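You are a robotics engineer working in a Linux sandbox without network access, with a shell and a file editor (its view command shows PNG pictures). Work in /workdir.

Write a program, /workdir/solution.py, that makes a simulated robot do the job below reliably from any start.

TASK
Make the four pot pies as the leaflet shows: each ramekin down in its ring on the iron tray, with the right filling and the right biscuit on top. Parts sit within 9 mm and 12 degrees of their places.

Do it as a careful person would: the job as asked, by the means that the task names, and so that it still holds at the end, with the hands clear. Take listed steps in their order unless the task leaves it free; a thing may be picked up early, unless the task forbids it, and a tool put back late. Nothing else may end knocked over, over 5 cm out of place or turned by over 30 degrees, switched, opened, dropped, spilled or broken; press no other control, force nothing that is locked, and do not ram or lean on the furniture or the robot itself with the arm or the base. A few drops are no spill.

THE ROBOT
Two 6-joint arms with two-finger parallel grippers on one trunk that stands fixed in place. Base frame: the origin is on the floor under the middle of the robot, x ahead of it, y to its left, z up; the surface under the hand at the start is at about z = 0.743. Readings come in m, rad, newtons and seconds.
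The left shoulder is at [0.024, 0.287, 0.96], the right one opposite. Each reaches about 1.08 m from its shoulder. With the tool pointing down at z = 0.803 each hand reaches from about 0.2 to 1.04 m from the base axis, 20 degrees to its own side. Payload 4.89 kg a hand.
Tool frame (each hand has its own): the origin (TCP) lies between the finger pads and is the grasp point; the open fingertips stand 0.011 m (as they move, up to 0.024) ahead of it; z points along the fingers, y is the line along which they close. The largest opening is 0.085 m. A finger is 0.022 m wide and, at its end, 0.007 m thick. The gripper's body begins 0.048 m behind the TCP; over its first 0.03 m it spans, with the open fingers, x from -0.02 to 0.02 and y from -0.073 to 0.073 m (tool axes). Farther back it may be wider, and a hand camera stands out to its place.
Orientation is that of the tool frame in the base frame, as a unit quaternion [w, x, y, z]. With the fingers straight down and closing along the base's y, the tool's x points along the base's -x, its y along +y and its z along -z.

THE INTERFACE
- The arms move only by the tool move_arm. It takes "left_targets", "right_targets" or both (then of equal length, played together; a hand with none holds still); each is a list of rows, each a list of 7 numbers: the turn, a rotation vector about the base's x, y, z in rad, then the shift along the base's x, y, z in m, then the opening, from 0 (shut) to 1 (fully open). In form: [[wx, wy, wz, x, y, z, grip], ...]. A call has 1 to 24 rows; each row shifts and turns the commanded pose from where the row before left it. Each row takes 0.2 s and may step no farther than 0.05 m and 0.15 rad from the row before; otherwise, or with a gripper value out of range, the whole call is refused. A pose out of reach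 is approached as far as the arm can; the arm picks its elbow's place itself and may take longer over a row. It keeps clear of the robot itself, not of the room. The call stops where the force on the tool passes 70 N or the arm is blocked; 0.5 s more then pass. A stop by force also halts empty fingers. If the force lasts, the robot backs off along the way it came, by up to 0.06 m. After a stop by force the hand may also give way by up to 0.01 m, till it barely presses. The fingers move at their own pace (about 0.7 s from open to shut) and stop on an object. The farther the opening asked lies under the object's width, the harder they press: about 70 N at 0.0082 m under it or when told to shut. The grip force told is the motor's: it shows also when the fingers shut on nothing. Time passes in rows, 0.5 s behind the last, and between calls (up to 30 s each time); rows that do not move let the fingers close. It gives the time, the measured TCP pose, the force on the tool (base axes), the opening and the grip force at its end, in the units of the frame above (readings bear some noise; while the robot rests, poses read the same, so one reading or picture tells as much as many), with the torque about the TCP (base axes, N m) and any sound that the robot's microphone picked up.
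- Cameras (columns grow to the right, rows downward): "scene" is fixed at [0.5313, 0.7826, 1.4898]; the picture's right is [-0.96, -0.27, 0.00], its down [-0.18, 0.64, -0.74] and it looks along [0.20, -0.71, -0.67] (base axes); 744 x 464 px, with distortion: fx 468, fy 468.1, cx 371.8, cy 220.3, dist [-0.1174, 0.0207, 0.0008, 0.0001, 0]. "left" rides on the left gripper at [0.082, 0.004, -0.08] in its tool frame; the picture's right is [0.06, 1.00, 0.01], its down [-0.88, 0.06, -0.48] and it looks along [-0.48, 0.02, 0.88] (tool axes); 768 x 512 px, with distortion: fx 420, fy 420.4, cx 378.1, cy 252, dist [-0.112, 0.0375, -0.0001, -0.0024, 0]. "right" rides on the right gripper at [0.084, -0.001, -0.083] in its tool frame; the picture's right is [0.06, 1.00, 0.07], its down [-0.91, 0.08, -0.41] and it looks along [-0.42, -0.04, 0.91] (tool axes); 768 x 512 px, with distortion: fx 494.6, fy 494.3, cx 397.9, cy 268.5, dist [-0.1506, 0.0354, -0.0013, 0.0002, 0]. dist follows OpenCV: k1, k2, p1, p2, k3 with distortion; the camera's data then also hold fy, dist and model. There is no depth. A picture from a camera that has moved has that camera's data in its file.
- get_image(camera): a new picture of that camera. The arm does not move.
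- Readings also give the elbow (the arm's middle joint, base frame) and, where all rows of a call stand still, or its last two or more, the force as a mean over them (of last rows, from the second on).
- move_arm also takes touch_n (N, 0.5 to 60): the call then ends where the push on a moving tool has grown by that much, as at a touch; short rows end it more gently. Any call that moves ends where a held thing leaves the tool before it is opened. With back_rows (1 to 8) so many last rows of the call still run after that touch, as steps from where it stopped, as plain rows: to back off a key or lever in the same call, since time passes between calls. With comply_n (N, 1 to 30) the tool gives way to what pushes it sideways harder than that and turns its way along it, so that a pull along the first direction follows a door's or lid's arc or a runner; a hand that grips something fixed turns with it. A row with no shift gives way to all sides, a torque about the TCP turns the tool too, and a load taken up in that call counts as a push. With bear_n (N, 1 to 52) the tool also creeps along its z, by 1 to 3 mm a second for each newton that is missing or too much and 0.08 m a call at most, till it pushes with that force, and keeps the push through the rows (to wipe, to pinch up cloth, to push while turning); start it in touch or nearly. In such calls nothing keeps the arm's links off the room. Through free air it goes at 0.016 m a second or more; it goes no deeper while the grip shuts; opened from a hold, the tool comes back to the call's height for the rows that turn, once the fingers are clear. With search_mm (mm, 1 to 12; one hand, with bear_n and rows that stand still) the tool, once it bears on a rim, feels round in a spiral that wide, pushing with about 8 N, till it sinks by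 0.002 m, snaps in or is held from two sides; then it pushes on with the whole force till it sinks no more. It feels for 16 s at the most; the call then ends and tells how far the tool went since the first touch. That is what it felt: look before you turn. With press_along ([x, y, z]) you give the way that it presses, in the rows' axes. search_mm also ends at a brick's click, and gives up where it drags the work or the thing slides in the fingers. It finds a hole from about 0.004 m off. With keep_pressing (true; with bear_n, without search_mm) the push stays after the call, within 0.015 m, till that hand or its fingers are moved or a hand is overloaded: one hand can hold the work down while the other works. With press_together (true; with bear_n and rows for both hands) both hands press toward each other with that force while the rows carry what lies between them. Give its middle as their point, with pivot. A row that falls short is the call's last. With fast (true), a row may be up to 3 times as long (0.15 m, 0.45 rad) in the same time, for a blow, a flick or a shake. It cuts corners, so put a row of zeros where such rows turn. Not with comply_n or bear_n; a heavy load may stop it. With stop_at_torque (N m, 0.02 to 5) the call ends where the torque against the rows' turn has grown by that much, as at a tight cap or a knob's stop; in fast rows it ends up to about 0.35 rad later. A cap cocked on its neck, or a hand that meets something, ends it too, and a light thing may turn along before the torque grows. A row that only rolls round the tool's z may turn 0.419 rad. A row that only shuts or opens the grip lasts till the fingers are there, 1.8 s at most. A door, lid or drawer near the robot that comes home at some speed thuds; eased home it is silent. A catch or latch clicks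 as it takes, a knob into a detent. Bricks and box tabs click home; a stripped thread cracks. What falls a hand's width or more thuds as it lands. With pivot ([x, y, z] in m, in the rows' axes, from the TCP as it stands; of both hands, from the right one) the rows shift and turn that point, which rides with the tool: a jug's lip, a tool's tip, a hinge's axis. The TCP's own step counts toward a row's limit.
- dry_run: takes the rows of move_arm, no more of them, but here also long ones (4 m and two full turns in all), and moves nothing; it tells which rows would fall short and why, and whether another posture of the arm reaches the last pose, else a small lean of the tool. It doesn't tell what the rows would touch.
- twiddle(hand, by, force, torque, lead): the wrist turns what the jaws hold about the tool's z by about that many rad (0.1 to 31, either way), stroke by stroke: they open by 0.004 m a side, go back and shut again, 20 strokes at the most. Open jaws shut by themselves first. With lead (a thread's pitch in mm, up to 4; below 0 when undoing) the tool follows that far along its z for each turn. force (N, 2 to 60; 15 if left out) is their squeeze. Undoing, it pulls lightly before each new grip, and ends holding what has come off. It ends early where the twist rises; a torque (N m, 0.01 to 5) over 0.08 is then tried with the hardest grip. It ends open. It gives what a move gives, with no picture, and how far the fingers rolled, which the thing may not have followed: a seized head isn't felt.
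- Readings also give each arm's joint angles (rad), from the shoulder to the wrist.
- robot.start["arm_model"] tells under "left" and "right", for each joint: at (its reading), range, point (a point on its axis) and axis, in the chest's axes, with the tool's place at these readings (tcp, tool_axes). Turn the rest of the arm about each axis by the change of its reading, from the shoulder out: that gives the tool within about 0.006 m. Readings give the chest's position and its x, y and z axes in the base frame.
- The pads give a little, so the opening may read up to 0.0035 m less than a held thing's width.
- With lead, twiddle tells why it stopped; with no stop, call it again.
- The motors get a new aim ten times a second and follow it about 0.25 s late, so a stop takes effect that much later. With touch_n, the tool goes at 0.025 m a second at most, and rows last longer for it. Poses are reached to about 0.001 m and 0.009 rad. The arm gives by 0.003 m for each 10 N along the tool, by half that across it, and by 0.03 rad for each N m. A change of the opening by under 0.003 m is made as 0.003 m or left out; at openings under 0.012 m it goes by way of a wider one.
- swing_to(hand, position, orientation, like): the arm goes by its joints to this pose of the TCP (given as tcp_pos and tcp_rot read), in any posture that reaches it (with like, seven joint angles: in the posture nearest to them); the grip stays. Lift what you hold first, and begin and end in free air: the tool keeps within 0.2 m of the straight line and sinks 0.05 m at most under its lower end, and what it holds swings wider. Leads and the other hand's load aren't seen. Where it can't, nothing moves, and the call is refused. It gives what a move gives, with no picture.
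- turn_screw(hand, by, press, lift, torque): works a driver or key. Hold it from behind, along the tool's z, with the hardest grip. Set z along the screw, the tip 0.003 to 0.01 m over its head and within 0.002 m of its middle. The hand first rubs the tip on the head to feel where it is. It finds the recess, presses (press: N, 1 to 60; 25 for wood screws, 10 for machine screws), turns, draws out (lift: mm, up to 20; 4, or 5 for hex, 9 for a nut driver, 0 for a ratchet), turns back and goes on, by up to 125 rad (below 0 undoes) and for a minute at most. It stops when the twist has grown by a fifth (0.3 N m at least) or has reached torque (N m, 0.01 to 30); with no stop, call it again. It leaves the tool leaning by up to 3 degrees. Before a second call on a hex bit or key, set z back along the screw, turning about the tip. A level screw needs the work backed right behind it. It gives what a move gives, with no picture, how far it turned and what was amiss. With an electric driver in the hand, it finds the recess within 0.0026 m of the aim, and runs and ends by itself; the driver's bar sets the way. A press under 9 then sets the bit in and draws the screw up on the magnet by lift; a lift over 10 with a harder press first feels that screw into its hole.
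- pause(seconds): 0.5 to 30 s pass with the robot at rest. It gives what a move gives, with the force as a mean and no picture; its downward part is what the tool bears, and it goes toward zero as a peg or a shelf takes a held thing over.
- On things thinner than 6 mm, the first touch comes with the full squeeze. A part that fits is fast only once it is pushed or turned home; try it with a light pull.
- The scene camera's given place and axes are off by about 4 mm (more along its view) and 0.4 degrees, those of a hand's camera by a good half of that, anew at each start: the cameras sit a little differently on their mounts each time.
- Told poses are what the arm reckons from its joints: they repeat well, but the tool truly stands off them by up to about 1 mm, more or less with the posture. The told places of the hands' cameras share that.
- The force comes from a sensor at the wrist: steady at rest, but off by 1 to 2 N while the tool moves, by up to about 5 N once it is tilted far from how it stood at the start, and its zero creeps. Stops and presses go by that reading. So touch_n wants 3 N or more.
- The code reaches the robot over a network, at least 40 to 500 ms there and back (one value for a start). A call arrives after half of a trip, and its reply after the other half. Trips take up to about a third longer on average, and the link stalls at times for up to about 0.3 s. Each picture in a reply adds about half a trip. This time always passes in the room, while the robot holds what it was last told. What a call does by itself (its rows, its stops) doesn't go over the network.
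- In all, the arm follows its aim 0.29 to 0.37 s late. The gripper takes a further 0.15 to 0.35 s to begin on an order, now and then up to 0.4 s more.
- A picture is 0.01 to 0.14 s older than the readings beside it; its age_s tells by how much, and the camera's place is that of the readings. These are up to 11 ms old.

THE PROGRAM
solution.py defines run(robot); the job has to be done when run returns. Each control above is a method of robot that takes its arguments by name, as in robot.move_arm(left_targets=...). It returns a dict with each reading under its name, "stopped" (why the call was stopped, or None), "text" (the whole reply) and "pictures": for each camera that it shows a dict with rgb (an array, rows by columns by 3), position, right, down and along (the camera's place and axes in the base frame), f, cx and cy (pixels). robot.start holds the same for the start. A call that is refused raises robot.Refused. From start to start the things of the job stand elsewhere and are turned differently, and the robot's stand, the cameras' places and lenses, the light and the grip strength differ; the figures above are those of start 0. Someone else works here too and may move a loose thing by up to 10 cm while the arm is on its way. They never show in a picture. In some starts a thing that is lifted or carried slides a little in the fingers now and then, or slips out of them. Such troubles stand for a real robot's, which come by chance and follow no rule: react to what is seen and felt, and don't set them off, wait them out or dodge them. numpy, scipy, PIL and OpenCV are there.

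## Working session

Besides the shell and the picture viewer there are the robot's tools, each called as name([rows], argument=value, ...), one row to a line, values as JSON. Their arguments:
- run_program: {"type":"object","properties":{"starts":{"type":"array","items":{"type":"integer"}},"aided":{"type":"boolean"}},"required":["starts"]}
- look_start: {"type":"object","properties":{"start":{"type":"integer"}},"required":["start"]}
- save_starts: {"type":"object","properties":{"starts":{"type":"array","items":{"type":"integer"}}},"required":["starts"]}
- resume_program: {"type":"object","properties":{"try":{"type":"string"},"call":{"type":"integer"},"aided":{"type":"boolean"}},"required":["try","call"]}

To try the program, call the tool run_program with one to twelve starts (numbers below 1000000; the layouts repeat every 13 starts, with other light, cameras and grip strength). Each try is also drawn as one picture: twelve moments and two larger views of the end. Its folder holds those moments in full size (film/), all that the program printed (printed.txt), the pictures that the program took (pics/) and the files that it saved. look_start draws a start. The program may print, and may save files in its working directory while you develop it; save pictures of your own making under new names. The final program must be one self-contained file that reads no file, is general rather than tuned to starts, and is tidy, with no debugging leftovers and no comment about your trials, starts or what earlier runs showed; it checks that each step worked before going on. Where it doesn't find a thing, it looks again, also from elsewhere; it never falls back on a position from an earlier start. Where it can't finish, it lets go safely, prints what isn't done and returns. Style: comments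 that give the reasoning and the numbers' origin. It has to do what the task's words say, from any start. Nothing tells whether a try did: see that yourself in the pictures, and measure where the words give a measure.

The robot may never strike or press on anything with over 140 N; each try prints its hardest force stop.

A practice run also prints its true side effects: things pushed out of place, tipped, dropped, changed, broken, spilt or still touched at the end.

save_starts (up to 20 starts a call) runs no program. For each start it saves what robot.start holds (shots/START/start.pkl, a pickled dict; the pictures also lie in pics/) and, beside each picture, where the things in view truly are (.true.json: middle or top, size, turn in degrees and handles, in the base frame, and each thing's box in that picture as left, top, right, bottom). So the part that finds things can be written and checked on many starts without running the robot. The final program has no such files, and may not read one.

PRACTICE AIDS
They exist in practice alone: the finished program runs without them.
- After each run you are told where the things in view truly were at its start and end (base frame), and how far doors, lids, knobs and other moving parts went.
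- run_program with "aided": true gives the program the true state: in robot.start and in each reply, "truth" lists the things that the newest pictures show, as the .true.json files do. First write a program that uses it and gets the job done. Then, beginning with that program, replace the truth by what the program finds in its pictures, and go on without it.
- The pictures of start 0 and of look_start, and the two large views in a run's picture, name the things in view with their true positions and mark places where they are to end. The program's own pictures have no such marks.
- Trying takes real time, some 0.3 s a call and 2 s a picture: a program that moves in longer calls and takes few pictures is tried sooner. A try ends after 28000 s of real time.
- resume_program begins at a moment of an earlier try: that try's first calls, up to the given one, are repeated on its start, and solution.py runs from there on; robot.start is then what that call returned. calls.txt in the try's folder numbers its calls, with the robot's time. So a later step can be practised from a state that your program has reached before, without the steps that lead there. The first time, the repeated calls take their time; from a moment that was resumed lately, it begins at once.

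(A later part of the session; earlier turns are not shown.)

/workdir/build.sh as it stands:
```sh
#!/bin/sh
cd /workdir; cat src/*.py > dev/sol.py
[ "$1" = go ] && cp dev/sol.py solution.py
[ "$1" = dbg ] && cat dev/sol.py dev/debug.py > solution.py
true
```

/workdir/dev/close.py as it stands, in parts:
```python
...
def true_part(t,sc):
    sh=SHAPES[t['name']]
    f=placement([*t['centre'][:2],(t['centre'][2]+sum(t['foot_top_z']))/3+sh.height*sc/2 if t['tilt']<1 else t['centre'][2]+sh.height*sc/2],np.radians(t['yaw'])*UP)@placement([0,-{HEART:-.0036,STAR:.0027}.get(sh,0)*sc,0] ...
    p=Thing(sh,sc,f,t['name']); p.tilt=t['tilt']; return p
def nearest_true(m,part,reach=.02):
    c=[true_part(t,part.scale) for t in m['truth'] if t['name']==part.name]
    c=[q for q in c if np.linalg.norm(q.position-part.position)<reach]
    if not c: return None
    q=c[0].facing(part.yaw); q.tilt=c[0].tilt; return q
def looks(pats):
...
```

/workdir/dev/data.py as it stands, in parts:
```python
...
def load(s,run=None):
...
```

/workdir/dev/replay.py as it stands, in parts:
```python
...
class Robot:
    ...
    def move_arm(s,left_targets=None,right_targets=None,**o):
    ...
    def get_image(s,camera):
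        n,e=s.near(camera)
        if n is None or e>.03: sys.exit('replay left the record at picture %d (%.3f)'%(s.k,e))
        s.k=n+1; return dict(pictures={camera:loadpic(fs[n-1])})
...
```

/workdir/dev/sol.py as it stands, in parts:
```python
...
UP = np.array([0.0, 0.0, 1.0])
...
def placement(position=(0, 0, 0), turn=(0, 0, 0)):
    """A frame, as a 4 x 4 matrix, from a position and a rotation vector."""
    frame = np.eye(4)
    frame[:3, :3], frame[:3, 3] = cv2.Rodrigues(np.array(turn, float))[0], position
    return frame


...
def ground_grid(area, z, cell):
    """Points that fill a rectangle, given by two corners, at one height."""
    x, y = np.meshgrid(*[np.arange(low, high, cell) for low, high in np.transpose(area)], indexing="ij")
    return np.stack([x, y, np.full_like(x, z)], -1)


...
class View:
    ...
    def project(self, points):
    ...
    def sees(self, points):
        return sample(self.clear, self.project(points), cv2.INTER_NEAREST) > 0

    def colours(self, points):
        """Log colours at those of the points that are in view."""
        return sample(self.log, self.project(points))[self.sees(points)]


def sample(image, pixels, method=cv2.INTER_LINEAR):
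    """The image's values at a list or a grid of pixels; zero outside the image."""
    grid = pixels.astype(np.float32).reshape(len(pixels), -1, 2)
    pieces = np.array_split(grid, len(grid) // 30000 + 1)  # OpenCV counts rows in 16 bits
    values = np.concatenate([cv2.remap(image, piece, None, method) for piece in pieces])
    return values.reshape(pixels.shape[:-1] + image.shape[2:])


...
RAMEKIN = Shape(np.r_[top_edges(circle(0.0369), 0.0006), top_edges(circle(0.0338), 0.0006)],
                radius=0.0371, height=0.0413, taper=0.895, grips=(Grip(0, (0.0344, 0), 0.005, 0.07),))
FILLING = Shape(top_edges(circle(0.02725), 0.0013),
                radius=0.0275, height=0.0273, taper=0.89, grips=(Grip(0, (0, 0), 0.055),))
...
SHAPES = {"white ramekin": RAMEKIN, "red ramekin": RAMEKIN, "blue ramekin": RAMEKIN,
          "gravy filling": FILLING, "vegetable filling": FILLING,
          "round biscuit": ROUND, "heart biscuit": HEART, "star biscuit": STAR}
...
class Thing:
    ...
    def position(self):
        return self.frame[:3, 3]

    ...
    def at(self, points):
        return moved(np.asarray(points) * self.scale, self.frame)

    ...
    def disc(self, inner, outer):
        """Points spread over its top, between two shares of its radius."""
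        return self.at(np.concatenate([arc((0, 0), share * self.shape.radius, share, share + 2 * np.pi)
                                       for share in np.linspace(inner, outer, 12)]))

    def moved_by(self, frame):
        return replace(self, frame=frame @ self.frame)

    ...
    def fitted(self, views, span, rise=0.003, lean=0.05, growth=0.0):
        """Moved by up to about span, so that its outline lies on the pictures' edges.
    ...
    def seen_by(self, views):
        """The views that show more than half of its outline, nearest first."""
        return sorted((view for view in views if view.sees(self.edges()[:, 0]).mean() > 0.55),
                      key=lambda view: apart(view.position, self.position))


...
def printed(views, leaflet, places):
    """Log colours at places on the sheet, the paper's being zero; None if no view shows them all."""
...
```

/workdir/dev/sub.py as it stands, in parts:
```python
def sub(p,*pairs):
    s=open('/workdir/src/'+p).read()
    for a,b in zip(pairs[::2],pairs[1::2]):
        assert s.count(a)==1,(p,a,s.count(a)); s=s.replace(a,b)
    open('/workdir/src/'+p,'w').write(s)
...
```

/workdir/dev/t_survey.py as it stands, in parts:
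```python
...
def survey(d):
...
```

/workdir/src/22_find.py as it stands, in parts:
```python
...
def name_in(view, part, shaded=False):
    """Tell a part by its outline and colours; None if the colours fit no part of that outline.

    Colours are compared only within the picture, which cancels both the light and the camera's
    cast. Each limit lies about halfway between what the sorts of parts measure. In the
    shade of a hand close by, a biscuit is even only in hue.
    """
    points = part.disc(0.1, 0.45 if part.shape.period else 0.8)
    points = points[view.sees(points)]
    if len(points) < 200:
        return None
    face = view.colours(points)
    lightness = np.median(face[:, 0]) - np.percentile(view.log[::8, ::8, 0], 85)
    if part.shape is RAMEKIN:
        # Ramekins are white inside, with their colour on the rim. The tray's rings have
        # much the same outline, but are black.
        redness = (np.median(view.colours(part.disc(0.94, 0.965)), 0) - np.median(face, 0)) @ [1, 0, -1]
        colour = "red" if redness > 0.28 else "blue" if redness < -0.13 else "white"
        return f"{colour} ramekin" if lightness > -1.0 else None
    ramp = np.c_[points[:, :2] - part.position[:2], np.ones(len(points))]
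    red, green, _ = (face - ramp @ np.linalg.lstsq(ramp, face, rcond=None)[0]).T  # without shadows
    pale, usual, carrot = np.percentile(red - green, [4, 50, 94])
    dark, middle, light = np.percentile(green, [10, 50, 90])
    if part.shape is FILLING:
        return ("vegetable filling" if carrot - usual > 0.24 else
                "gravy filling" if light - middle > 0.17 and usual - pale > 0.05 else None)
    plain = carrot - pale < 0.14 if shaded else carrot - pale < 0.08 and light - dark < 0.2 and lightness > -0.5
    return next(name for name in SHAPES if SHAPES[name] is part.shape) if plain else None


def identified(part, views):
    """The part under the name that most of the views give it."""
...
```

```bash
cd /workdir/dev; cat close.py; cat > t_face.py <<'E'
# collect face colours of true parts in survey views (cache)
from t_survey import *
import sys
out=[]
for d in sorted(x for p in sys.argv[1:] for x in glob.glob('/workdir/runs/'+p+'*')):
    c='/tmp/face_'+os.path.basename(d)
    if os.path.exists(c): continue
    V,tray,T,L=survey(d); R=[]
    for q in [true_part(t,tray.scale) for t in T if t['name'] in SHAPES]:
        near=q.seen_by(V)[:8]
        if not near: continue
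        q=q.fitted(near,0.002)
        for v in near:
            pts=q.disc(0.1, 0.45 if q.shape.period else 0.8); pts=pts[v.sees(pts)]
            if len(pts)<200: continue
            g=q.at(ground_grid([[-.04,-.04],[.04,.04]],0,.001).reshape(-1,3))
            R.append(dict(run=os.path.basename(d),name=q.name,pos=q.position.copy(),pts=pts,face=v.colours(pts),ref=np.percentile(v.log[::8,::8,0],85),crop=sample(v.rgb,v.project(g)).reshape(80,80,3)))
    pickle.dump(R,open(c,'wb'))
E
(python t_face.py 010 011 017 & python t_face.py 019 020 021; wait); ls /tmp/face_* | wc -l
```

```text
"""close-range looks of aided runs, with the truth"""
from rv import *
def true_part(t,sc):
    sh=SHAPES[t['name']]
    f=placement([*t['centre'][:2],(t['centre'][2]+sum(t['foot_top_z']))/3+sh.height*sc/2 if t['tilt']<1 else t['centre'][2]+sh.height*sc/2],np.radians(t['yaw'])*UP)@placement([0,-{HEART:-.0036,STAR:.0027}.get(sh,0)*sc,0])
    p=Thing(sh,sc,f,t['name']); p.tilt=t['tilt']; return p
def nearest_true(m,part,reach=.02):
    c=[true_part(t,part.scale) for t in m['truth'] if t['name']==part.name]
    c=[q for q in c if np.linalg.norm(q.position-part.position)<reach]
    if not c: return None
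    q=c[0].facing(part.yaw); q.tilt=c[0].tilt; return q
def looks(pats):
    for d in sorted(x for p in pats for x in glob.glob('/workdir/runs/'+p+'*')):
        L=pickle.load(open(d+'/looks.pkl','rb')); seen=set()
        fs=[f for f in sorted(glob.glob(d+'/pics/*.png'),key=lambda f:int(os.path.basename(f).split('_')[0])) if not os.path.basename(f).startswith('000')]
        for n,m in L.items():
            if n=='tall' or not ('expect' in m or m['load']): continue
            key=(tuple(np.round(m['tool'][:3,3]/.03)),bool(m['load']),(m['load'] or m['expect'])[0])
            if key in seen: continue
            seen.add(key)
            def mk(n=n,m=m,fs=fs):
                p=loadpic(fs[n-1]); v=View(p,m['side'],m['tool'],m['opening']); v.correct(m['mount']); v.rgb=p['rgb']; return v
            tray=thing(m['tray'])
            if m['load']: kind='held'; e=thing(m['load']).moved_by(m['tool'])
            else:
                e=thing(m['expect']); kind='placed' if apart(e.position,tray.position)<.1 else 'pick'
            yield d[-11:].replace('_start','/')+':%d'%n,kind,m,mk,e,tray
def report(E):
    for k in sorted(E):
        a=np.array([e[1:] for e in E[k]],float); w=np.argsort(a[:,-1])[:2]
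        print(f'{k:16} n{len(a):3}',a.mean(0)[:-1].round(1),'sd',a.std(0)[:-1].round(1),'max',np.abs(a).max(0)[:-1].round(1),E[k][np.hypot(a[:,0],a[:,1]).argmax()][0],'sup',np.percentile(a[:,-1],[0,10,50]),E[k][w[0]][0])
def err(m,p,q,foot=False):
    """error along the camera's heading, across it, and up"""
    h=-m['tool'][:2,0]; h=h/np.linalg.norm(h); d=((p.position+p.foot)-(q.position+q.foot))*500
    return [d[:2]@h,d[:2]@[-h[1],h[0]],d[2],np.degrees(p.slant)-getattr(q,'tilt',0),p.support]
33
```

```bash
cd /workdir/dev; cat > t_face2.py <<'E'
import pickle,glob,numpy as np,cv2
np.set_printoptions(precision=2,suppress=True,linewidth=200)
R=[r for f in sorted(glob.glob('/tmp/face_*')) for r in pickle.load(open(f,'rb'))]
def flat(r):
    ramp=np.c_[r['pts'][:,:2]-r['pos'][:2],np.ones(len(r['pts']))]
    return r['face']-ramp@np.linalg.lstsq(ramp,r['face'],rcond=None)[0]
if __name__=='__main__':
  rows=[]
  for name in ['vegetable filling','gravy filling','round biscuit','heart biscuit','white ramekin','red ramekin','blue ramekin']:
    S=sorted([r for r in R if r['name']==name],key=lambda r:-np.median(r['face'].mean(1)))
    seen=set(); row=[]
    for r in S:
        k=(r['run'],tuple(r['pos'].round(2)))
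        if k in seen: continue
        seen.add(k); row.append(r)
    row=row[:7]+row[-3:]
    print(name,[(r['run'][-2:],(np.exp(np.median(r['face'],0))-12).round().astype(int).tolist()) for r in row[:3]])
    rows.append(np.hstack([cv2.resize(r['crop'],None,fx=1.5,fy=1.5) for r in row]))
  cv2.imwrite('/workdir/view/a.png',np.vstack(rows)[...,::-1])
E
python t_face2.py
```

```text
vegetable filling [('50', [247, 239, 172]), ('46', [249, 236, 145]), ('37', [249, 230, 139])]
gravy filling [('46', [224, 201, 152]), ('37', [212, 165, 122]), ('41', [196, 148, 127])]
round biscuit [('46', [254, 254, 254]), ('50', [255, 255, 226]), ('37', [254, 234, 176])]
heart biscuit [('50', [255, 255, 246]), ('37', [255, 245, 188]), ('29', [246, 220, 198])]
white ramekin [('55', [254, 254, 254]), ('40', [254, 253, 253]), ('29', [252, 247, 254])]
red ramekin [('38', [248, 252, 250]), ('31', [238, 221, 228]), ('44', [234, 221, 230])]
blue ramekin [('31', [254, 254, 254]), ('57', [254, 254, 254]), ('44', [254, 254, 254])]
```

View /workdir/view/a.png

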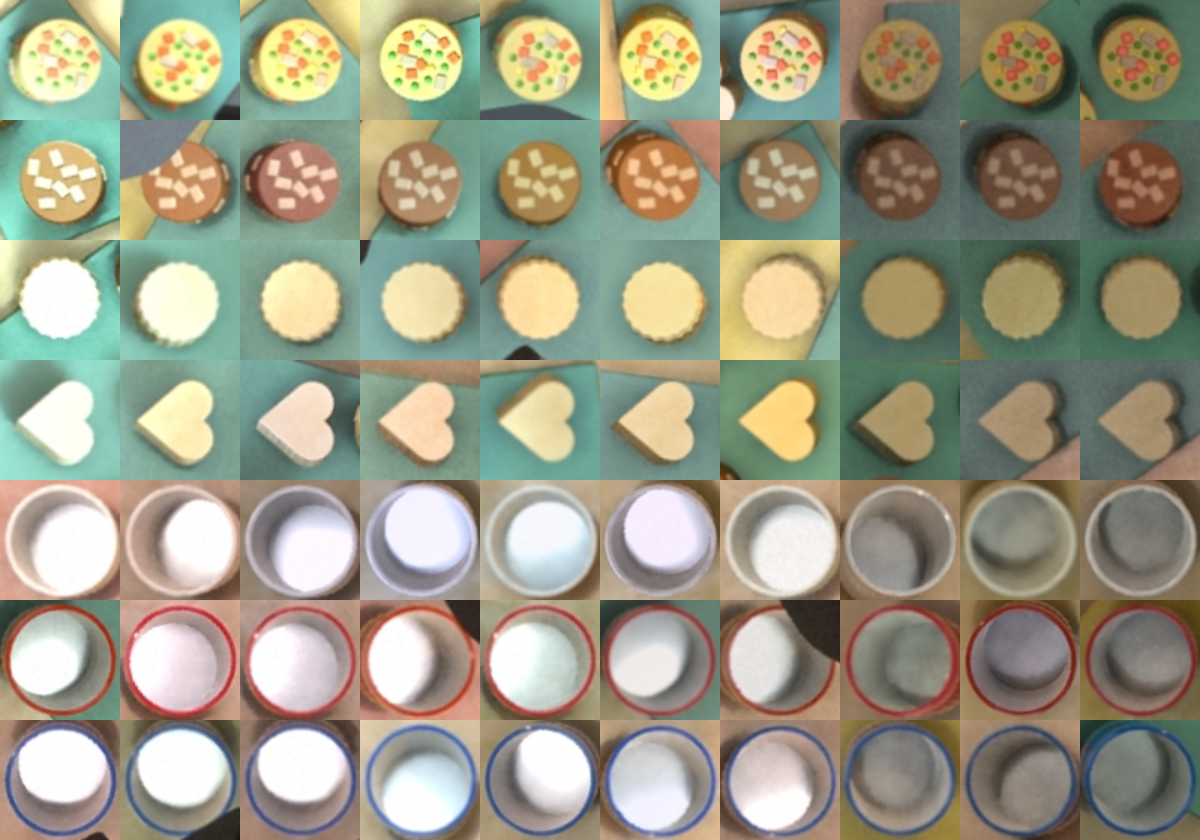

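```bash
cd /workdir/dev; cat > t_face_c.py <<'E'
from close import *
import sys
def rec(v,q,run,name):
    pts=q.disc(0.1, 0.45 if q.shape.period else 0.8); pts=pts[v.sees(pts)]
    if len(pts)<200: return []
    g=q.at(ground_grid([[-.04,-.04],[.04,.04]],0,.001).reshape(-1,3))
    return [dict(run=run,name=name,pos=q.position.copy(),pts=pts,face=v.colours(pts),ref=np.percentile(v.log[::8,::8,0],85),crop=sample(v.rgb,v.project(g)).reshape(80,80,3))]
for p in sys.argv[1:]:
  R=[]
  for tag,kind,m,mk,e,tray in looks([p]):
      q=nearest_true(m,e)
      if not q or kind=='held': continue
      v=mk(); q=q.fitted([v],.002)
      R+=rec(v,q,tag,kind+' '+e.name)
      if kind=='placed' and q.shape is RAMEKIN:
          R+=rec(v,replace(q,shape=FILLING).moved_by(placement(UP*-.009)),tag,'absent filling')
  pickle.dump(R,open('/tmp/face_c'+p,'wb'))
E
(python t_face_c.py 010 011 017 & python t_face_c.py 019 020 021; wait)
cat > t_face3.py <<'E'
from t_face2 import *
def feats(r):
    red,green,blue=flat(r).T
    pale,usual,carrot=np.percentile(red-green,[4,50,94]); dark,middle,light=np.percentile(green,[10,50,90])
    return [carrot-usual,usual-pale,carrot-pale,light-middle,middle-dark,light-dark,(carrot-usual)/(light-middle),(carrot-pale)/(light-dark),np.corrcoef(red-green,green)[0,1],np.corrcoef(red-green,red)[0,1]]
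print(' '*24,'car-us us-pale car-pale li-mid mid-dk li-dk  (c-u)/(l-m) (c-p)/(l-d) corrG corrR')
for k in sorted({r['name'] for r in R},key=lambda s:s[::-1]):
    if 'ramekin' in k and 'white' not in k or 'heart' in k or 'star' in k: continue
    a=np.array([feats(r) for r in R if r['name']==k]); print(f'{k:24}',len(a),' '.join('%.2f..%.2f|'%(lo,hi) for lo,hi in zip(a.min(0),a.max(0))))
E
python t_face3.py
```

```text
                         car-us us-pale car-pale li-mid mid-dk li-dk  (c-u)/(l-m) (c-p)/(l-d) corrG corrR
vegetable filling        525 0.19..0.57| 0.12..0.34| 0.35..0.91| 0.05..0.28| 0.15..0.35| 0.22..0.58| 1.30..6.89| 0.90..2.33| -0.89..-0.19| 0.45..0.84|
placed vegetable filling 56 0.46..0.74| 0.35..0.57| 0.83..1.30| 0.07..0.22| 0.24..0.46| 0.36..0.61| 2.36..7.82| 1.80..2.65| -0.80..-0.44| 0.64..0.85|
pick vegetable filling   59 0.45..0.79| 0.33..0.59| 0.79..1.36| 0.06..0.24| 0.27..0.61| 0.39..0.73| 2.39..7.38| 1.29..2.56| -0.75..-0.43| 0.37..0.81|
absent filling           122 0.01..0.07| 0.01..0.07| 0.01..0.14| 0.05..0.34| 0.14..0.49| 0.28..0.60| 0.05..0.61| 0.03..0.37| -0.93..0.52| -0.92..0.55|
gravy filling            527 0.06..0.14| 0.06..0.14| 0.13..0.26| 0.21..0.39| 0.08..0.43| 0.30..0.79| 0.19..0.48| 0.29..0.59| -0.99..0.21| -0.98..0.44|
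placed gravy filling     58 0.04..0.14| 0.11..0.20| 0.15..0.29| 0.32..0.57| 0.09..0.25| 0.49..0.73| 0.12..0.40| 0.28..0.48| -0.98..-0.87| -0.96..-0.77|
pick gravy filling       59 0.05..0.11| 0.09..0.21| 0.15..0.28| 0.33..0.53| 0.06..0.28| 0.44..0.74| 0.11..0.29| 0.30..0.54| -0.98..-0.92| -0.96..-0.80|
white ramekin            528 0.01..0.08| 0.01..0.06| 0.02..0.12| 0.03..0.30| 0.04..0.45| 0.08..0.72| 0.07..0.67| 0.06..0.39| -0.95..0.68| -0.94..0.76|
placed white ramekin     63 0.01..0.06| 0.01..0.05| 0.02..0.11| 0.10..0.34| 0.09..0.41| 0.21..0.62| 0.06..0.29| 0.06..0.23| -0.85..0.49| -0.83..0.54|
pick white ramekin       73 0.02..0.06| 0.01..0.05| 0.03..0.10| 0.09..0.33| 0.08..0.49| 0.27..0.78| 0.08..0.56| 0.06..0.22| -0.89..0.36| -0.86..0.43|
round biscuit            527 0.00..0.02| 0.00..0.04| 0.00..0.06| 0.00..0.09| 0.00..0.11| 0.00..0.20| 0.16..2.93| 0.17..2.04| -0.98..0.96| -0.82..0.98|
placed round biscuit     54 0.01..0.03| 0.01..0.06| 0.02..0.08| 0.01..0.17| 0.01..0.13| 0.03..0.28| 0.10..0.80| 0.17..0.88| -0.95..0.80| -0.92..0.86|
pick round biscuit       55 0.00..0.03| 0.00..0.03| 0.00..0.05| 0.00..0.13| 0.00..0.17| 0.00..0.27| 0.09..1.31| 0.10..0.93| -0.88..0.53| -0.83..0.65|
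```

```bash
cd /workdir/dev; cat > t_face3.py <<'E'
from t_face2 import *
def feats(r):
    red,green,blue=flat(r).T
    pale,usual,carrot=np.percentile(red-green,[4,50,94]); dark,middle,light=np.percentile(green,[10,50,90])
    p2,u2,c2=np.percentile(red-blue,[6,50,94]); d2,m2,l2=np.percentile(blue,[10,50,90])
    from scipy.spatial import cKDTree
    w=np.exp(-((r['pts'][:,None]-r['pts'][None])**2).sum(2)/2/.004**2); hp=blue-w@blue/w.sum(1)
    return [usual-pale,light-middle,u2-p2,c2-p2,l2-m2,np.median(np.abs(hp)),np.median(np.abs(hp))/(l2-d2),np.percentile(np.abs(np.diff(blue,2)),70)]
print(' '*24,'us-pale li-mid  rb:us-pale car-pale  blue:li-mid  speckle  rel  diff2')
for k in sorted({r['name'] for r in R},key=lambda s:s[::-1]):
    if 'ramekin' in k and 'white' not in k or 'heart' in k or 'star' in k: continue
    a=np.array([feats(r) for r in R if r['name']==k]); print(f'{k:24}',len(a),' '.join('%.3f..%.3f|'%(lo,hi) for lo,hi in zip(a.min(0),a.max(0))))
    if 'absent' in k: print(((a[:,0]>.05)&(a[:,1]>.17)).sum())
E
python t_face3.py
```

```text
                         us-pale li-mid  rb:us-pale car-pale  blue:li-mid  speckle  rel  diff2
vegetable filling        525 0.119..0.336| 0.050..0.276| 0.113..0.315| 0.284..1.455| 0.091..0.296| 0.049..0.179| 0.152..0.270| 0.052..0.193|
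placed vegetable filling 56 0.347..0.573| 0.075..0.219| 0.207..0.503| 0.573..1.844| 0.140..0.424| 0.107..0.240| 0.160..0.283| 0.158..0.390|
pick vegetable filling   59 0.334..0.592| 0.062..0.236| 0.195..0.483| 0.573..2.004| 0.108..0.320| 0.123..0.265| 0.183..0.283| 0.182..0.425|
absent filling           122 0.005..0.069| 0.050..0.344| 0.007..0.131| 0.024..0.304| 0.056..0.373| 0.017..0.085| 0.044..0.145| 0.019..0.055|
3
gravy filling            527 0.061..0.135| 0.210..0.387| 0.076..0.317| 0.143..0.605| 0.254..0.497| 0.090..0.213| 0.168..0.286| 0.066..0.158|
placed gravy filling     58 0.105..0.201| 0.321..0.568| 0.138..0.510| 0.249..0.864| 0.395..0.771| 0.130..0.358| 0.209..0.337| 0.120..0.276|
pick gravy filling       59 0.094..0.214| 0.331..0.532| 0.112..0.532| 0.204..0.776| 0.329..0.772| 0.106..0.366| 0.212..0.343| 0.091..0.309|
white ramekin            528 0.009..0.065| 0.032..0.303| 0.011..0.100| 0.031..0.214| 0.034..0.326| 0.006..0.052| 0.018..0.144| 0.004..0.043|
placed white ramekin     63 0.011..0.052| 0.104..0.345| 0.019..0.092| 0.037..0.194| 0.122..0.363| 0.025..0.071| 0.054..0.121| 0.032..0.065|
pick white ramekin       73 0.013..0.054| 0.090..0.326| 0.019..0.112| 0.040..0.189| 0.092..0.350| 0.024..0.062| 0.052..0.119| 0.031..0.066|
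round biscuit            527 0.002..0.041| 0.001..0.091| 0.003..0.084| 0.007..0.138| 0.003..0.075| 0.002..0.012| 0.059..0.233| 0.003..0.016|
placed round biscuit     54 0.008..0.055| 0.011..0.174| 0.011..0.140| 0.028..0.202| 0.015..0.202| 0.006..0.024| 0.072..0.237| 0.011..0.047|
pick round biscuit       55 0.001..0.031| 0.001..0.127| 0.002..0.055| 0.004..0.129| 0.001..0.130| 0.001..0.020| 0.055..0.255| 0.003..0.032|
```

```bash
cd /workdir/dev; cat sub.py; python - <<'E'
from sub import *
sub('22_find.py','''    if part.shape is FILLING:
        return ("vegetable filling" if carrot - usual > 0.24 else
                "gravy filling" if light - middle > 0.17 and usual - pale > 0.05 else None)
''','''    if part.shape is FILLING:
        # Carrots stand out more in hue than in brightness, and the meat in gravy the other way round.
        if usual - pale < 0.05:
            return None
        if carrot - usual > max(0.12, 0.8 * (light - middle)):
            return "vegetable filling"
        return "gravy filling" if light - middle > 0.15 else None
''')
E
cd ..; ./build.sh; grep -h "   grip" runs/021*/printed.txt | awk 'NF>5' | head -40
```

```text
def sub(p,*pairs):
    s=open('/workdir/src/'+p).read()
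    for a,b in zip(pairs[::2],pairs[1::2]):
        assert s.count(a)==1,(p,a,s.count(a)); s=s.replace(a,b)
    open('/workdir/src/'+p,'w').write(s)
def between(p,a,b,new):
    s=open('/workdir/src/'+p).read()
    i=s.index(a); j=s.index(b,i) if b else len(s)
    open('/workdir/src/'+p,'w').write(s[:i]+new+s[j:])
   grip 2.8/2.1/F1.0 3.5/2.5/F1.9 4.2/3.9/F1.9 4.9/3.9/F2.3 5.6/4.2/F2.8 idle 0.1
   grip 2.8/2.1/F1.4 3.5/2.5/F1.1 4.2/1.0/F5.5 idle 0
   grip 2.8/2.1/F1.3 3.5/2.5/F1.9 4.2/3.1/F0.2 4.9/1.4/F6.8 idle 0.1
   grip 2.8/2.1/F0.4 3.5/2.5/F0.9 4.2/3.1/F2.9 idle 0
   grip 2.8/2.1/F1.0 3.5/3.5/F1.9 4.2/3.1/F0.8 4.9/3.9/F2.3 5.6/3.5/F3.9 idle 0.3
   grip 0.3/0.1/F0.1 0.6/0.1/F1.2 0.9/0.1/F2.2 idle 0.1
   grip 0.3/-0.1/F0.7 0.6/-0.1/F0.2 0.9/-0.1/F1.9 idle 0.1
   grip 0.3/-0.3/F0.1 0.6/-0.3/F1.3 0.9/-0.3/F2.4 idle 0.1
   grip 2.8/2.3/F1.4 3.5/2.6/F2.2 4.2/3.4/F2.3 4.9/3.9/F3.3 idle 0.1
   grip 2.8/2.3/F0.0 3.5/2.9/F0.9 4.2/3.4/F2.0 4.9/4.2/F2.1 5.6/4.5/F3.1 idle 0.2
   grip 0.3/0.3/F0.6 0.6/0.3/F0.2 0.9/0.3/F0.1 1.2/0.3/F4.1 idle 0.1
   grip 0.3/0.4/F0.9 0.6/0.4/F0.2 0.9/0.4/F0.4 1.2/0.4/F3.3 idle 0.1
   grip 2.8/4.0/F1.5 3.5/2.1/F0.1 4.2/3.6/F1.0 4.9/4.5/F1.9 5.6/6.0/F2.4 6.3/2.5/F8.9 idle 0.1
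   grip 2.8/2.9/F1.2 3.5/3.6/F1.7 4.2/3.6/F1.7 4.9/4.5/F2.2 5.6/6.0/F2.9 idle 0.5
   grip 2.8/3.3/F1.4 3.5/3.3/F1.1 4.2/4.1/F1.4 4.9/7.3/F3.6 idle 0.4
   grip 2.8/2.5/F0.5 3.5/3.3/F1.0 4.2/4.1/F1.4 4.9/-5.1/F0.1 5.6/6.5/F2.7 idle 1.1
   grip 2.8/2.5/F0.9 3.5/3.3/F1.8 4.2/5.3/F1.8 4.9/3.7/F7.3 idle 0.1
   grip 2.8/2.9/F0.5 3.5/3.7/F0.7 4.2/4.9/F1.6 4.9/4.5/F1.1 5.6/5.3/F2.0 6.3/8.5/F4.5 idle 0.3
   grip 2.8/2.9/F1.0 3.5/4.1/F1.4 4.2/4.1/F1.4 4.9/3.7/F6.8 idle 0.1
   grip 2.8/3.5/F1.9 3.5/3.5/F1.6 4.2/3.5/F0.6 4.9/4.3/F1.8 5.6/5.1/F1.9 6.3/5.5/F0.6 7.0/7.1/F2.9 idle 0.2
   grip 2.8/3.5/F1.6 3.5/3.1/F1.9 4.2/-0.1/F2.3 4.9/1.5/F0.2 5.6/1.5/F11.6 idle 0.4
   grip 2.8/2.3/F1.3 3.5/3.1/F1.8 4.2/3.5/F2.2 4.9/4.3/F2.3 5.6/-1.3/F2.0 6.3/7.1/F4.7 idle 0.3
   grip 2.8/3.9/F1.9 3.5/3.5/F1.8 4.2/3.9/F1.6 4.9/5.5/F3.0 idle 0
   grip 0.3/0.1/F0.2 0.6/0.1/F0.1 0.9/0.1/F4.3 idle 0.2
   grip 0.3/0.0/F0.6 0.6/0.0/F0.3 0.9/0.0/F3.9 idle 0.1
   grip 0.3/0.5/F0.1 0.6/0.5/F0.1 0.9/0.5/F4.1 idle 0.1
   grip 0.3/-0.1/F0.8 0.6/-0.1/F0.1 0.9/-0.1/F4.1 idle 0.2
   grip 2.8/2.5/F1.8 3.5/2.9/F1.8 4.2/3.3/F2.3 4.9/4.1/F3.0 idle 0
   grip 2.8/3.3/F2.6 3.5/2.9/F2.0 4.2/3.3/F2.3 4.9/3.7/F3.1 idle 0.1
   grip 0.3/0.0/F0.9 0.6/0.0/F0.3 0.9/0.0/F3.9 idle 0.3
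   grip 2.8/2.1/F1.8 3.5/2.4/F2.6 4.2/3.3/F2.9 idle 1.0
   grip 0.3/0.1/F1.0 0.6/0.1/F1.4 0.9/0.1/F5.7 idle 0.1
   grip 2.8/2.6/F1.2 3.5/2.9/F2.1 4.2/3.6/F2.4 4.9/4.6/F2.5 5.6/5.0/F3.1 idle 1.1
   grip 2.8/2.2/F0.9 3.5/2.9/F1.1 4.2/3.3/F2.0 4.9/3.9/F2.4 5.6/5.6/F2.7 idle 0.7
   grip 2.8/2.6/F1.6 3.5/2.9/F2.2 4.2/3.6/F2.4 4.9/3.9/F3.2 idle 0.2
   grip 2.8/2.6/F1.2 3.5/3.3/F2.1 4.2/3.9/F1.9 4.9/4.6/F0.5 5.6/5.3/F1.8 6.3/5.6/F1.9 7.0/6.7/F2.1 7.7/7.0/F2.7 idle 0.3
   grip 2.8/2.2/F0.9 3.5/2.9/F1.6 4.2/3.6/F1.5 4.9/4.6/F2.4 5.6/5.0/F2.2 6.3/6.0/F3.4 idle 0.5
   grip 0.3/-0.0/F1.5 0.6/-0.0/F0.2 0.9/-0.0/F4.8 idle 0.1
   grip 0.3/-0.1/F1.0 0.6/-0.1/F0.8 0.9/-0.1/F4.5 idle 0
```

```bash
cd /workdir/dev; (python t_survey.py 010 011 017 & python t_survey.py 019 020 021; wait); python t_name.py 010 011 017 019 020 021 | cut -c1-20,100-
```

```text
blue [0.87 0.88 0.92]; gravy [0.88 0.91 0.92]; heart [0.98 1.   1.  ]; red [0.9 0.9 0.9]; round [0.86 0.86 0.87]; star [0.98 0.99 0.99]; tray [0.86 0.86 0.87]; vegetable [0.98 0.98 0.98]; white [0.94 0.95 0.96]
false []
blue [0.84 0.87 0.88]; gravy [0.84 0.87 0.89]; heart [0.93 0.95 1.  ]; red [0.85 0.88 0.88]; round [0.86 0.87 0.88]; star [0.96 0.98 0.99]; tray [0.87 0.87 0.87]; vegetable [0.95 0.96 0.98]; white [0.91 0.95 0.95]
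false []Traceback (most recent call last):
  File "/workdir/dev/t_name.py", line 23, in <module>
    E.setdefault(k,[]).append(feats(v,q)); N.setdefault(k,Counter())[(name_in(v,q) or 'None').split()[0]]+=1
                                                          ^^^^^^^
NameError: name 'Counter' is not defined
```

```bash
cd /workdir; sed -i '1a from collections import Counter' dev/t_name.py; (cd dev; python t_name.py 010 011 017 019 020 021 | sed 's/ .\{4\}\.\..*{/ {/' | sed 's/  */ /g'); grep -n -E "plan|grip" runs/021_start52/printed.txt | cut -c1-150 | sed -n 5,14p; grep -n "" runs/021_start52/calls.txt | sed -n 100,135p | cut -c1-170
```

```text
light warm/red carrot-usual light-mid usual-pale light-dark carrot-pale
absent on gravy -1.10..-0.20 {'None': 58}
absent on ramekin -1.00.. 0.01 -0.14.. 0.37 {'None': 122, 'gravy': 3}
absent on vegetable -0.80..-0.05 {'None': 56}
pick blue -0.75..-0.13 -1.05..-0.52 {'blue': 29, 'None': 1}
pick gravy -0.66.. 0.09 {'gravy': 59}
pick heart -0.31.. 0.33 {'heart': 27}
pick red -0.66..-0.12 {'red': 35}
pick round -0.22.. 0.52 {'round': 45, 'None': 10}
pick star -0.23.. 0.38 {'star': 27}
pick vegetable -0.37.. 0.35 {'vegetable': 59}
pick white -0.96..-0.05 -0.16.. 0.25 {'white': 72, 'blue': 1}
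placed blue -0.58..-0.00 -1.13..-0.75 {'blue': 30, 'None': 1}
placed gravy -1.10..-0.26 {'gravy': 58}
placed heart -0.59.. 0.01 {'heart': 24, 'None': 3}
placed red -0.70..-0.07 {'red': 31}
placed round -0.46.. 0.17 {'round': 49, 'None': 5}
placed star -0.50.. 0.04 {'star': 26, 'None': 1}
placed vegetable -0.80.. 0.00 {'vegetable': 56}
placed white -0.86..-0.02 -0.13.. 0.09 {'white': 62, 'blue': 1}
23:t 287 call 121 plan vegetable filling [ 848.1 -211.9  778. ] ('right', np.float64(0.41), array([-45.,   0.,  20.]), array([7.6]))
25:   grip 2.8/3.3/F1.4 3.5/3.3/F1.1 4.2/4.1/F1.4 4.9/7.3/F3.6 idle 0.4
28:t 342 call 142 plan gravy filling [ 955.5 -308.5  778.5] ('right', np.float64(0.27), array([-30.,   0.,  10.]), array([-7.4]))
30:   grip 2.8/2.5/F0.5 3.5/3.3/F1.0 4.2/4.1/F1.4 4.9/-5.1/F0.1 5.6/6.5/F2.7 idle 1.1
33:t 391 call 163 plan gravy filling [ 850.2 -380.5  778.6] ('right', np.float64(0.02), array([-15.,   0.,   0.]), array([-22.4]))
35:   grip 2.8/2.5/F0.9 3.5/3.3/F1.8 4.2/5.3/F1.8 4.9/3.7/F7.3 idle 0.1
39:t 438 call 185 plan gravy filling [ 849.8 -381.3  775.4] ('right', np.float64(0.02), array([44.7, -5.5,  5.2]), array([52.6]))
41:   grip 2.8/2.9/F0.5 3.5/3.7/F0.7 4.2/4.9/F1.6 4.9/4.5/F1.1 5.6/5.3/F2.0 6.3/8.5/F4.5 idle 0.3
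44:t 504 call 209 plan vegetable filling [ 758.6 -215.6  777.9] ('right', np.float64(0.02), array([45.,  0.,  0.]), array([52.6]))
46:   grip 2.8/2.9/F1.0 3.5/4.1/F1.4 4.2/4.1/F1.4 4.9/3.7/F6.8 idle 0.1
100:100 237.2 s move_arm
101:101 242.7 s move_arm
102:102 243.1 s get_image
103:103 245.5 s move_arm
104:104 248.9 s move_arm
105:105 251.6 s move_arm
106:106 253.4 s move_arm
107:107 253.7 s get_image
108:108 258.5 s move_arm
109:109 258.9 s get_image
110:110 260.4 s move_arm
111:111 263.3 s move_arm
112:112 266.4 s move_arm
113:113 268.3 s move_arm
114:114 274.1 s move_arm
115:115 276.9 s move_arm
116:116 277.2 s get_image
117:117 279.4 s move_arm
118:118 282.7 s move_arm
119:119 285.5 s move_arm
120:120 287.3 s move_arm
121:121 287.7 s get_image
122:122 294.0 s move_arm
123:123 296.5 s move_arm
124:124 302.8 s move_arm
125:125 303.1 s get_image
126:126 304.7 s move_arm
127:127 307.5 s move_arm
128:128 310.2 s move_arm
129:129 313.2 s move_arm
130:130 315.8 s move_arm
131:131 318.2 s move_arm
132:132 320.7 s move_arm
133:133 323.1 s move_arm
134:134 325.9 s move_arm
135:135 327.6 s move_arm
```

```bash
cd /workdir; cat > solution.py <<'E'
import numpy as np
def run(robot):
    W=0.055
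    def rd(r): return '%.1f/F%.1f'%((W-r['right_grip_width'])*1000,r['right_gripper_force'])
    def so(u,n=1):
        t=robot.move_arm(right_targets=[[0,0,0,0,0,0,(W-u/1000)/.085]]*n); return t
    print(rd(robot.start))
    for u in (2.8,4.2,4.9,5.6,6.3,7.5):
        r=so(u-4.5,7); a=rd(r); t0=r['time_s']
        r=so(u,1); s=[rd(r)]; t1=r['time_s']
        for k in range(12): r=robot.pause(seconds=0.5); s.append(rd(r))
        print(u,a,'dt %.1f %.1f'%(t1-t0,r['time_s']-t1),' '.join(s))
    so(-12,7)
E
```

```text
(no output)
```

resume_program(try="021_start52", call=127, aided=true)

```text
start 52: the program ran to its end; ended at 434 s after 85 calls; force stops 0; side effects: pie fill2 broken; the hand isn't clear of pie fill2; picture: runs/022_start52/film.png
truly, at the start (base frame, m): iron pie tray middle [0.848, 0.003, 0.754], turned -68.0 degrees; white ramekin middle [0.724, 0.264, 0.764], turned -20.0 degrees; white ramekin middle [0.843, 0.44, 0.764], turned -124.0 degrees; red ramekin middle [0.644, 0.417, 0.764], turned -72.0 degrees; blue ramekin middle [0.928, 0.28, 0.764], turned -74.0 degrees; vegetable filling middle [0.759, -0.216, 0.765], turned 69.0 degrees; gravy filling middle [0.85, -0.381, 0.765], turned 179.0 degrees; gravy filling middle [0.956, -0.309, 0.765], turned -94.0 degrees; vegetable filling middle [0.848, -0.212, 0.765], turned -95.0 degrees; round biscuit middle [0.865, -0.284, 0.76], turned -43.0 degrees; round biscuit middle [0.741, -0.297, 0.76], turned 149.0 degrees; heart biscuit middle [0.932, -0.237, 0.76], turned -29.0 degrees; star biscuit middle [0.849, -0.501, 0.752], turned 67.0 degrees; pastry board middle [0.846, -0.304, 0.747], turned -98.0 degrees
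truly, at the end (base frame, m): iron pie tray middle [0.848, 0.003, 0.754], turned -68.0 degrees; white ramekin middle [0.873, 0.07, 0.768], turned -28.0 degrees; white ramekin middle [0.914, -0.026, 0.768], turned -131.0 degrees; red ramekin middle [0.782, 0.032, 0.768], turned -80.0 degrees; blue ramekin middle [0.821, -0.065, 0.768], turned -82.0 degrees; vegetable filling middle [0.759, -0.216, 0.765], turned 69.0 degrees; gravy filling middle [0.85, -0.381, 0.765], turned 179.0 degrees; gravy filling middle [0.956, -0.309, 0.765], turned -94.0 degrees; vegetable filling middle [0.851, -0.213, 0.765], turned -94.0 degrees; round biscuit middle [0.865, -0.284, 0.76], turned -43.0 degrees; round biscuit middle [0.741, -0.298, 0.76], turned 149.0 degrees; heart biscuit middle [0.932, -0.237, 0.76], turned -29.0 degrees; star biscuit middle [0.849, -0.501, 0.752], turned 67.0 degrees; pastry board middle [0.846, -0.304, 0.747], turned -98.0 degrees; hot sauce bottle middle [1.095, -0.259, 0.839], turned -95.0 degrees; pot pie leaflet middle [1.164, 0.081, 0.874], turned -85.0 degrees
-16.2/F0.0
2.8 -2.2/F0.0 dt 1.6 16.4 2.6/F0.1 2.6/F0.5 2.6/F0.8 2.6/F0.8 2.6/F0.8 2.6/F1.0 2.6/F0.3 2.6/F1.0 2.6/F0.5 2.6/F0.9 2.6/F1.3 2.6/F0.9 2.6/F1.1
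4.2 -0.2/F0.2 dt 1.5 16.3 5.4/F1.7 5.0/F3.3 5.4/F2.2 5.4/F2.0 5.4/F1.9 5.4/F2.1 5.4/F1.7 5.4/F1.2 5.4/F2.2 5.4/F1.9 5.4/F2.5 5.4/F1.7 5.4/F1.9
4.9 0.6/F0.1 dt 1.5 16.0 -5.0/F0.0 5.8/F2.5 5.8/F2.9 5.8/F2.0 5.8/F2.2 5.8/F2.6 5.8/F2.4 5.8/F1.9 5.8/F2.6 5.8/F2.3 5.8/F2.3 5.8/F2.3 5.8/F2.3
5.6 1.0/F0.1 dt 1.6 16.3 7.4/F2.8 7.4/F2.8 7.4/F2.8 7.4/F3.1 7.4/F3.2 7.4/F3.2 7.4/F3.3 7.4/F2.7 7.4/F3.9 7.4/F3.0 7.4/F3.0 7.4/F2.5 7.4/F2.7
6.3 1.8/F0.1 dt 1.6 16.4 7.8/F2.8 7.8/F3.5 7.8/F3.4 7.8/F3.2 7.8/F3.7 7.8/F3.2 7.8/F3.0 7.8/F3.3 7.8/F3.5 7.8/F3.5 7.8/F3.5 7.8/F3.3 7.8/F2.6
7.5 3.0/F0.4 dt 1.6 16.5 5.8/F24.5 7.4/F0.7 7.4/F1.4 7.4/F0.2 7.4/F0.6 7.4/F0.9 7.4/F1.2 7.4/F0.7 7.4/F0.4 7.4/F0.6 7.4/F0.8 7.4/F0.3 7.4/F0.4
```

```bash
cd /workdir; cat > dev/t_grip.py <<'E'
import glob,re,sys,numpy as np
for d in sorted(x for p in sys.argv[1:] for x in glob.glob('/workdir/runs/'+p+'*')):
    C=[l.split() for l in open(d+'/calls.txt')]; dt=np.median([float(b[1])-float(a[1]) for a,b in zip(C,C[1:]) if b[3]=='get_image'])
    G=[np.array(re.findall(r'(-?[\d.]+)/(-?[\d.]+)/F([\d.]+)',l),float) for l in open(d+'/printed.txt') if l.startswith('   grip 2.8')]
    if not G: continue
    A=np.concatenate(G); off=np.median(A[:,1]-A[:,0]); odd=[tuple(a.tolist()) for a in A if abs(a[1]-a[0]-off)>1.5 or a[2]>5]
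    print(d[-11:],'img %.2f'%dt,'n',len(A),'off %.1f'%off,'last',[g[-1,0].item() for g in G],odd)
E
python dev/t_grip.py 017 019 020 021
```

```text
019_start39 img 0.30 n 17 off -1.0 last [4.9, 5.6, 4.9, 4.9] [(4.2, -2.1, 2.5), (4.9, 1.7, 6.1), (2.8, -2.1, 2.3)]
019_start43 img 0.10 n 15 off -0.5 last [5.6, 4.9, 5.6, 2.8] [(4.9, 6.1, 3.4), (2.8, 4.0, 2.7)]
020_start40 img 0.10 n 22 off -0.4 last [7.7, 5.6, 5.6, 4.9] [(2.8, 4.5, 2.0), (4.9, 6.2, 2.8)]
020_start41 img 0.00 n 23 off -1.3 last [7.0, 4.9, 4.2, 4.9, 5.6] [(4.2, -0.9, 2.0), (5.6, -3.3, 0.3), (6.3, 2.7, 0.1), (4.9, -5.3, 0.1)]
020_start42 img 0.10 n 11 off -0.9 last [4.2, 3.5, 4.2, 4.2] []
020_start44 img 0.10 n 12 off -0.8 last [4.2, 4.2, 4.2, 4.2] []
020_start45 img 0.30 n 13 off -0.6 last [4.2, 4.2, 4.2, 4.9] []
020_start46 img 0.20 n 14 off -0.9 last [4.9, 3.5, 4.9, 4.9] [(3.5, 1.3, 11.2), (2.8, 3.7, 2.0), (3.5, -5.5, 2.3)]
020_start47 img 0.20 n 36 off -1.1 last [4.9, 5.6, 7.7, 5.6, 4.9, 4.9, 6.3] [(5.6, 4.1, 5.7), (4.9, -4.6, 0.1), (5.6, -4.6, 0.0), (7.7, 4.5, 7.5), (4.9, -2.3, 1.4), (5.6, 5.6, 5.4), (4.9, 1.3, 7.1), (3.5, -6.3, 0.0), (4.9, -5.2, 0.0), (5.6, -3.9, 0.2), (6.3, 6.0, 5.1)]
020_start51 img 0.40 n 12 off -0.2 last [4.2, 4.2, 4.2, 4.2] []
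021_start47 img 0.20 n 20 off -1.0 last [5.6, 4.2, 4.9, 4.2, 5.6] [(4.2, 1.0, 5.5), (4.9, 1.4, 6.8)]
021_start48 img 0.10 n 12 off -0.8 last [4.9, 2.8, 3.5, 5.6] []
021_start49 img 0.10 n 5 off -0.6 last [2.8, 2.8, 2.8, 3.5] []
021_start50 img 0.30 n 11 off -0.4 last [6.3, 5.6] [(2.8, 4.0, 1.5), (6.3, 2.5, 8.9)]
021_start52 img 0.40 n 23 off -0.1 last [4.9, 5.6, 4.9, 6.3, 4.9] [(4.9, 7.3, 3.6), (4.9, -5.1, 0.1), (4.9, 3.7, 7.3), (6.3, 8.5, 4.5), (4.9, 3.7, 6.8)]
021_start53 img 0.00 n 22 off -0.4 last [7.0, 5.6, 6.3, 4.9] [(4.2, -0.1, 2.3), (4.9, 1.5, 0.2), (5.6, 1.5, 11.6), (5.6, -1.3, 2.0), (2.8, 3.9, 1.9)]
021_start54 img 0.40 n 6 off -0.6 last [3.5, 2.8, 2.8, 3.5] []
021_start55 img 0.10 n 12 off -0.6 last [3.5, 4.9, 3.5, 4.9] [(2.8, 3.7, 2.3), (3.5, 4.5, 3.6)]
021_start56 img 0.30 n 7 off -0.7 last [4.2, 3.5, 2.8, 2.8] []
021_start57 img 0.20 n 28 off -0.6 last [5.6, 5.6, 4.9, 7.7, 6.3] []
```

```bash
cd /workdir; grep -n -E "plan|grip" runs/021_start53/printed.txt | cut -c1-150 | sed -n 5,12p; sed -n 135,175p runs/021_start53/calls.txt | tr '\n' ';'
```

```text
23:t 246 call 119 plan gravy filling [ 678.6 -153.3  773.9] ('left', np.float64(0.02), array([45.,  0.,  0.]), array([48.1]))
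25:   grip 2.8/3.5/F1.9 3.5/3.5/F1.6 4.2/3.5/F0.6 4.9/4.3/F1.8 5.6/5.1/F1.9 6.3/5.5/F0.6 7.0/7.1/F2.9 idle 0.2
28:t 299 call 144 plan gravy filling [ 827.5 -279.2  773.9] ('right', np.float64(0.04), array([-30.,   0.,   0.]), array([-26.9]))
30:   grip 2.8/3.5/F1.6 3.5/3.1/F1.9 4.2/-0.1/F2.3 4.9/1.5/F0.2 5.6/1.5/F11.6 idle 0.4
33:t 350 call 167 plan vegetable filling [748.5 -96.1 772.6] ('left', np.float64(0.04), array([-45.,   0.,   0.]), array([-41.9]))
35:   grip 2.8/2.3/F1.3 3.5/3.1/F1.8 4.2/3.5/F2.2 4.9/4.3/F2.3 5.6/-1.3/F2.0 6.3/7.1/F4.7 idle 0.3
38:t 409 call 193 plan vegetable filling [ 906.1 -223.1  772.8] ('right', np.float64(0.04), array([-45.,   0.,   0.]), array([-41.9]))
40:   grip 2.8/3.9/F1.9 3.5/3.5/F1.8 4.2/3.9/F1.6 4.9/5.5/F3.0 idle 0
135 282.3 s move_arm;136 284.9 s move_arm;137 286.4 s move_arm;138 290.2 s move_arm;139 290.3 s get_image;140 292.1 s move_arm;141 294.2 s move_arm;142 297.0 s move_arm;143 298.6 s move_arm;144 298.6 s get_image;145 304.4 s move_arm;146 306.2 s move_arm;147 311.8 s move_arm;148 311.9 s get_image;149 313.1 s move_arm;150 315.7 s move_arm;151 318.6 s move_arm;152 321.0 s move_arm;153 323.8 s move_arm;154 326.3 s move_arm;155 327.9 s move_arm;156 330.0 s move_arm;157 331.8 s move_arm;158 333.9 s move_arm;159 335.2 s move_arm;160 336.8 s move_arm;161 341.4 s move_arm;162 341.5 s get_image;163 343.3 s move_arm;164 345.4 s move_arm;165 348.1 s move_arm;166 349.7 s move_arm;167 349.8 s get_image;168 355.6 s move_arm;169 357.3 s move_arm;170 363.3 s move_arm;171 365.7 s move_arm;172 365.8 s get_image;173 367.0 s move_arm;174 369.6 s move_arm;175 372.1 s move_arm;
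```

```bash
cd /workdir; cat > solution.py <<'E'
import numpy as np
def run(robot):
    W=0.055*1.045
    def rd(r): return '%.1f/F%.1f'%((W-r['right_grip_width'])*1000,r['right_gripper_force'])
    def so(u,n=1):
        t=robot.move_arm(right_targets=[[0,0,0,0,0,0,(W-u/1000)/.085]]*n); return t
    print(rd(robot.start)); r=robot.start
    for u in (2.8,3.5,4.2,4.9,5.6):
        if u>3: r=so(u-4.5,7)
        a=rd(r); t0=r['time_s']
        r=so(u,7); s=[rd(r)]; t1=r['time_s']; st=r['stopped']
        if t1-t0<2.2:
            print([l for l in r['text'].split('\n') if not l.startswith(('left','right','chest'))])
            for k in range(14): r=robot.get_image(camera='right'); s.append('%.2f:'%(r['time_s']-t1)+rd(r))
        print(u,a,'dt %.1f'%(t1-t0),st,' '.join(s))
    so(-12,7)
E
```

```text
(no output)
```

resume_program(try="021_start53", call=150, aided=true)

```text
start 53: the program crashed; ended at 328 s after 6 calls; force stops 0; side effects: pie fill3 is still touched; picture: runs/023_start53/film.png
truly, at the start (base frame, m): iron pie tray middle [0.753, 0.082, 0.75], turned -177.0 degrees; white ramekin middle [0.619, 0.273, 0.759], turned -110.0 degrees; white ramekin middle [0.727, 0.409, 0.759], turned 35.0 degrees; red ramekin middle [0.828, 0.453, 0.759], turned -174.0 degrees; blue ramekin middle [0.923, 0.35, 0.759], turned 164.0 degrees; gravy filling middle [0.678, -0.153, 0.76], turned 3.0 degrees; gravy filling middle [0.827, -0.279, 0.76], turned -139.0 degrees; vegetable filling middle [0.905, -0.223, 0.76], turned -51.0 degrees; vegetable filling middle [0.748, -0.096, 0.76], turned -48.0 degrees; round biscuit middle [0.799, -0.202, 0.756], turned -85.0 degrees; round biscuit middle [0.839, -0.109, 0.756], turned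 2.0 degrees; heart biscuit middle [0.712, -0.251, 0.756], turned 103.0 degrees; star biscuit middle [0.793, -0.468, 0.747], turned -109.0 degrees; coarse salt jar middle [0.634, -0.372, 0.793], turned 99.0 degrees; pastry board middle [0.8, -0.219, 0.742], turned -68.0 degrees
truly, at the end (base frame, m): iron pie tray middle [0.753, 0.082, 0.75], turned -177.0 degrees; white ramekin middle [0.811, 0.033, 0.764], turned -107.0 degrees; white ramekin middle [0.7, 0.028, 0.764], turned 36.0 degrees; red ramekin middle [0.805, 0.137, 0.764], turned -170.0 degrees; blue ramekin middle [0.695, 0.131, 0.764], turned 168.0 degrees; gravy filling middle [0.812, 0.033, 0.762], turned 3.0 degrees; gravy filling middle [0.826, -0.281, 0.76], turned -139.0 degrees; vegetable filling middle [0.905, -0.223, 0.76], turned -51.0 degrees; vegetable filling middle [0.748, -0.096, 0.76], turned -48.0 degrees; round biscuit middle [0.799, -0.202, 0.756], turned -85.0 degrees; round biscuit middle [0.839, -0.109, 0.756], turned 2.0 degrees; heart biscuit middle [0.712, -0.251, 0.756], turned 103.0 degrees; star biscuit middle [0.793, -0.468, 0.747], turned -109.0 degrees; pastry board middle [0.8, -0.219, 0.742], turned -68.0 degrees; coarse salt jar middle [0.634, -0.372, 0.793], turned 99.0 degrees; pot pie leaflet middle [1.044, 0.08, 0.862], turned -87.0 degrees
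-16.9/F0.1
2.8 -16.9/F0.1 dt 2.9 None 3.5/F2.2
3.5 -1.3/F0.1 dt 2.7 None 3.1/F1.9
['time_s: 327.9', 'stopped in row 5 (right hand): the held thing left the tool; the commanded pose is now the measured one']
Traceback (most recent call last):
  File "solution.py", line 14, in run
    for k in range(14): r=robot.get_image(camera='right'); s.append('%.2f:'%(r['time_s']-t1)+rd(r))
                                                                             ~^^^^^^^^^^
KeyError: 'time_s'
```

```bash
cd /workdir; cat > solution.py <<'E'
import numpy as np
def run(robot):
    W=0.055*1.045
    def rd(r): return '%.1f/F%.1f'%((W-r['right_grip_width'])*1000,r['right_gripper_force'])
    def so(u,n=1):
        t=robot.move_arm(right_targets=[[0,0,0,0,0,0,(W-u/1000)/.085]]*n); return t
    def tr():
        d=robot.get_image(camera='right'); t=min(d['truth'],key=lambda t:np.hypot(t['centre'][0]-.827,t['centre'][1]+.28)); return [round(x*1000,1) for x in t['centre']],t.get('tilt'),t.get('size')
    print(rd(robot.start),robot.get_image(camera='right').keys(),tr()); r=robot.start
    for u in (2.8,3.5,4.2,4.9,5.6):
        if u>3: r=so(u-4.5,7)
        a=rd(r); t0=r['time_s']
        r=so(u,7); s=[rd(r)]; t1=r['time_s']; st=r['stopped']
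        print(u,a,'dt %.1f'%(t1-t0),st and st[:20],' '.join(s),np.round(r['right_force'],1),tr())
        if st:
            print([tr()[0] for k in range(7)])
    so(-12,7)
E
```

```text
(no output)
```

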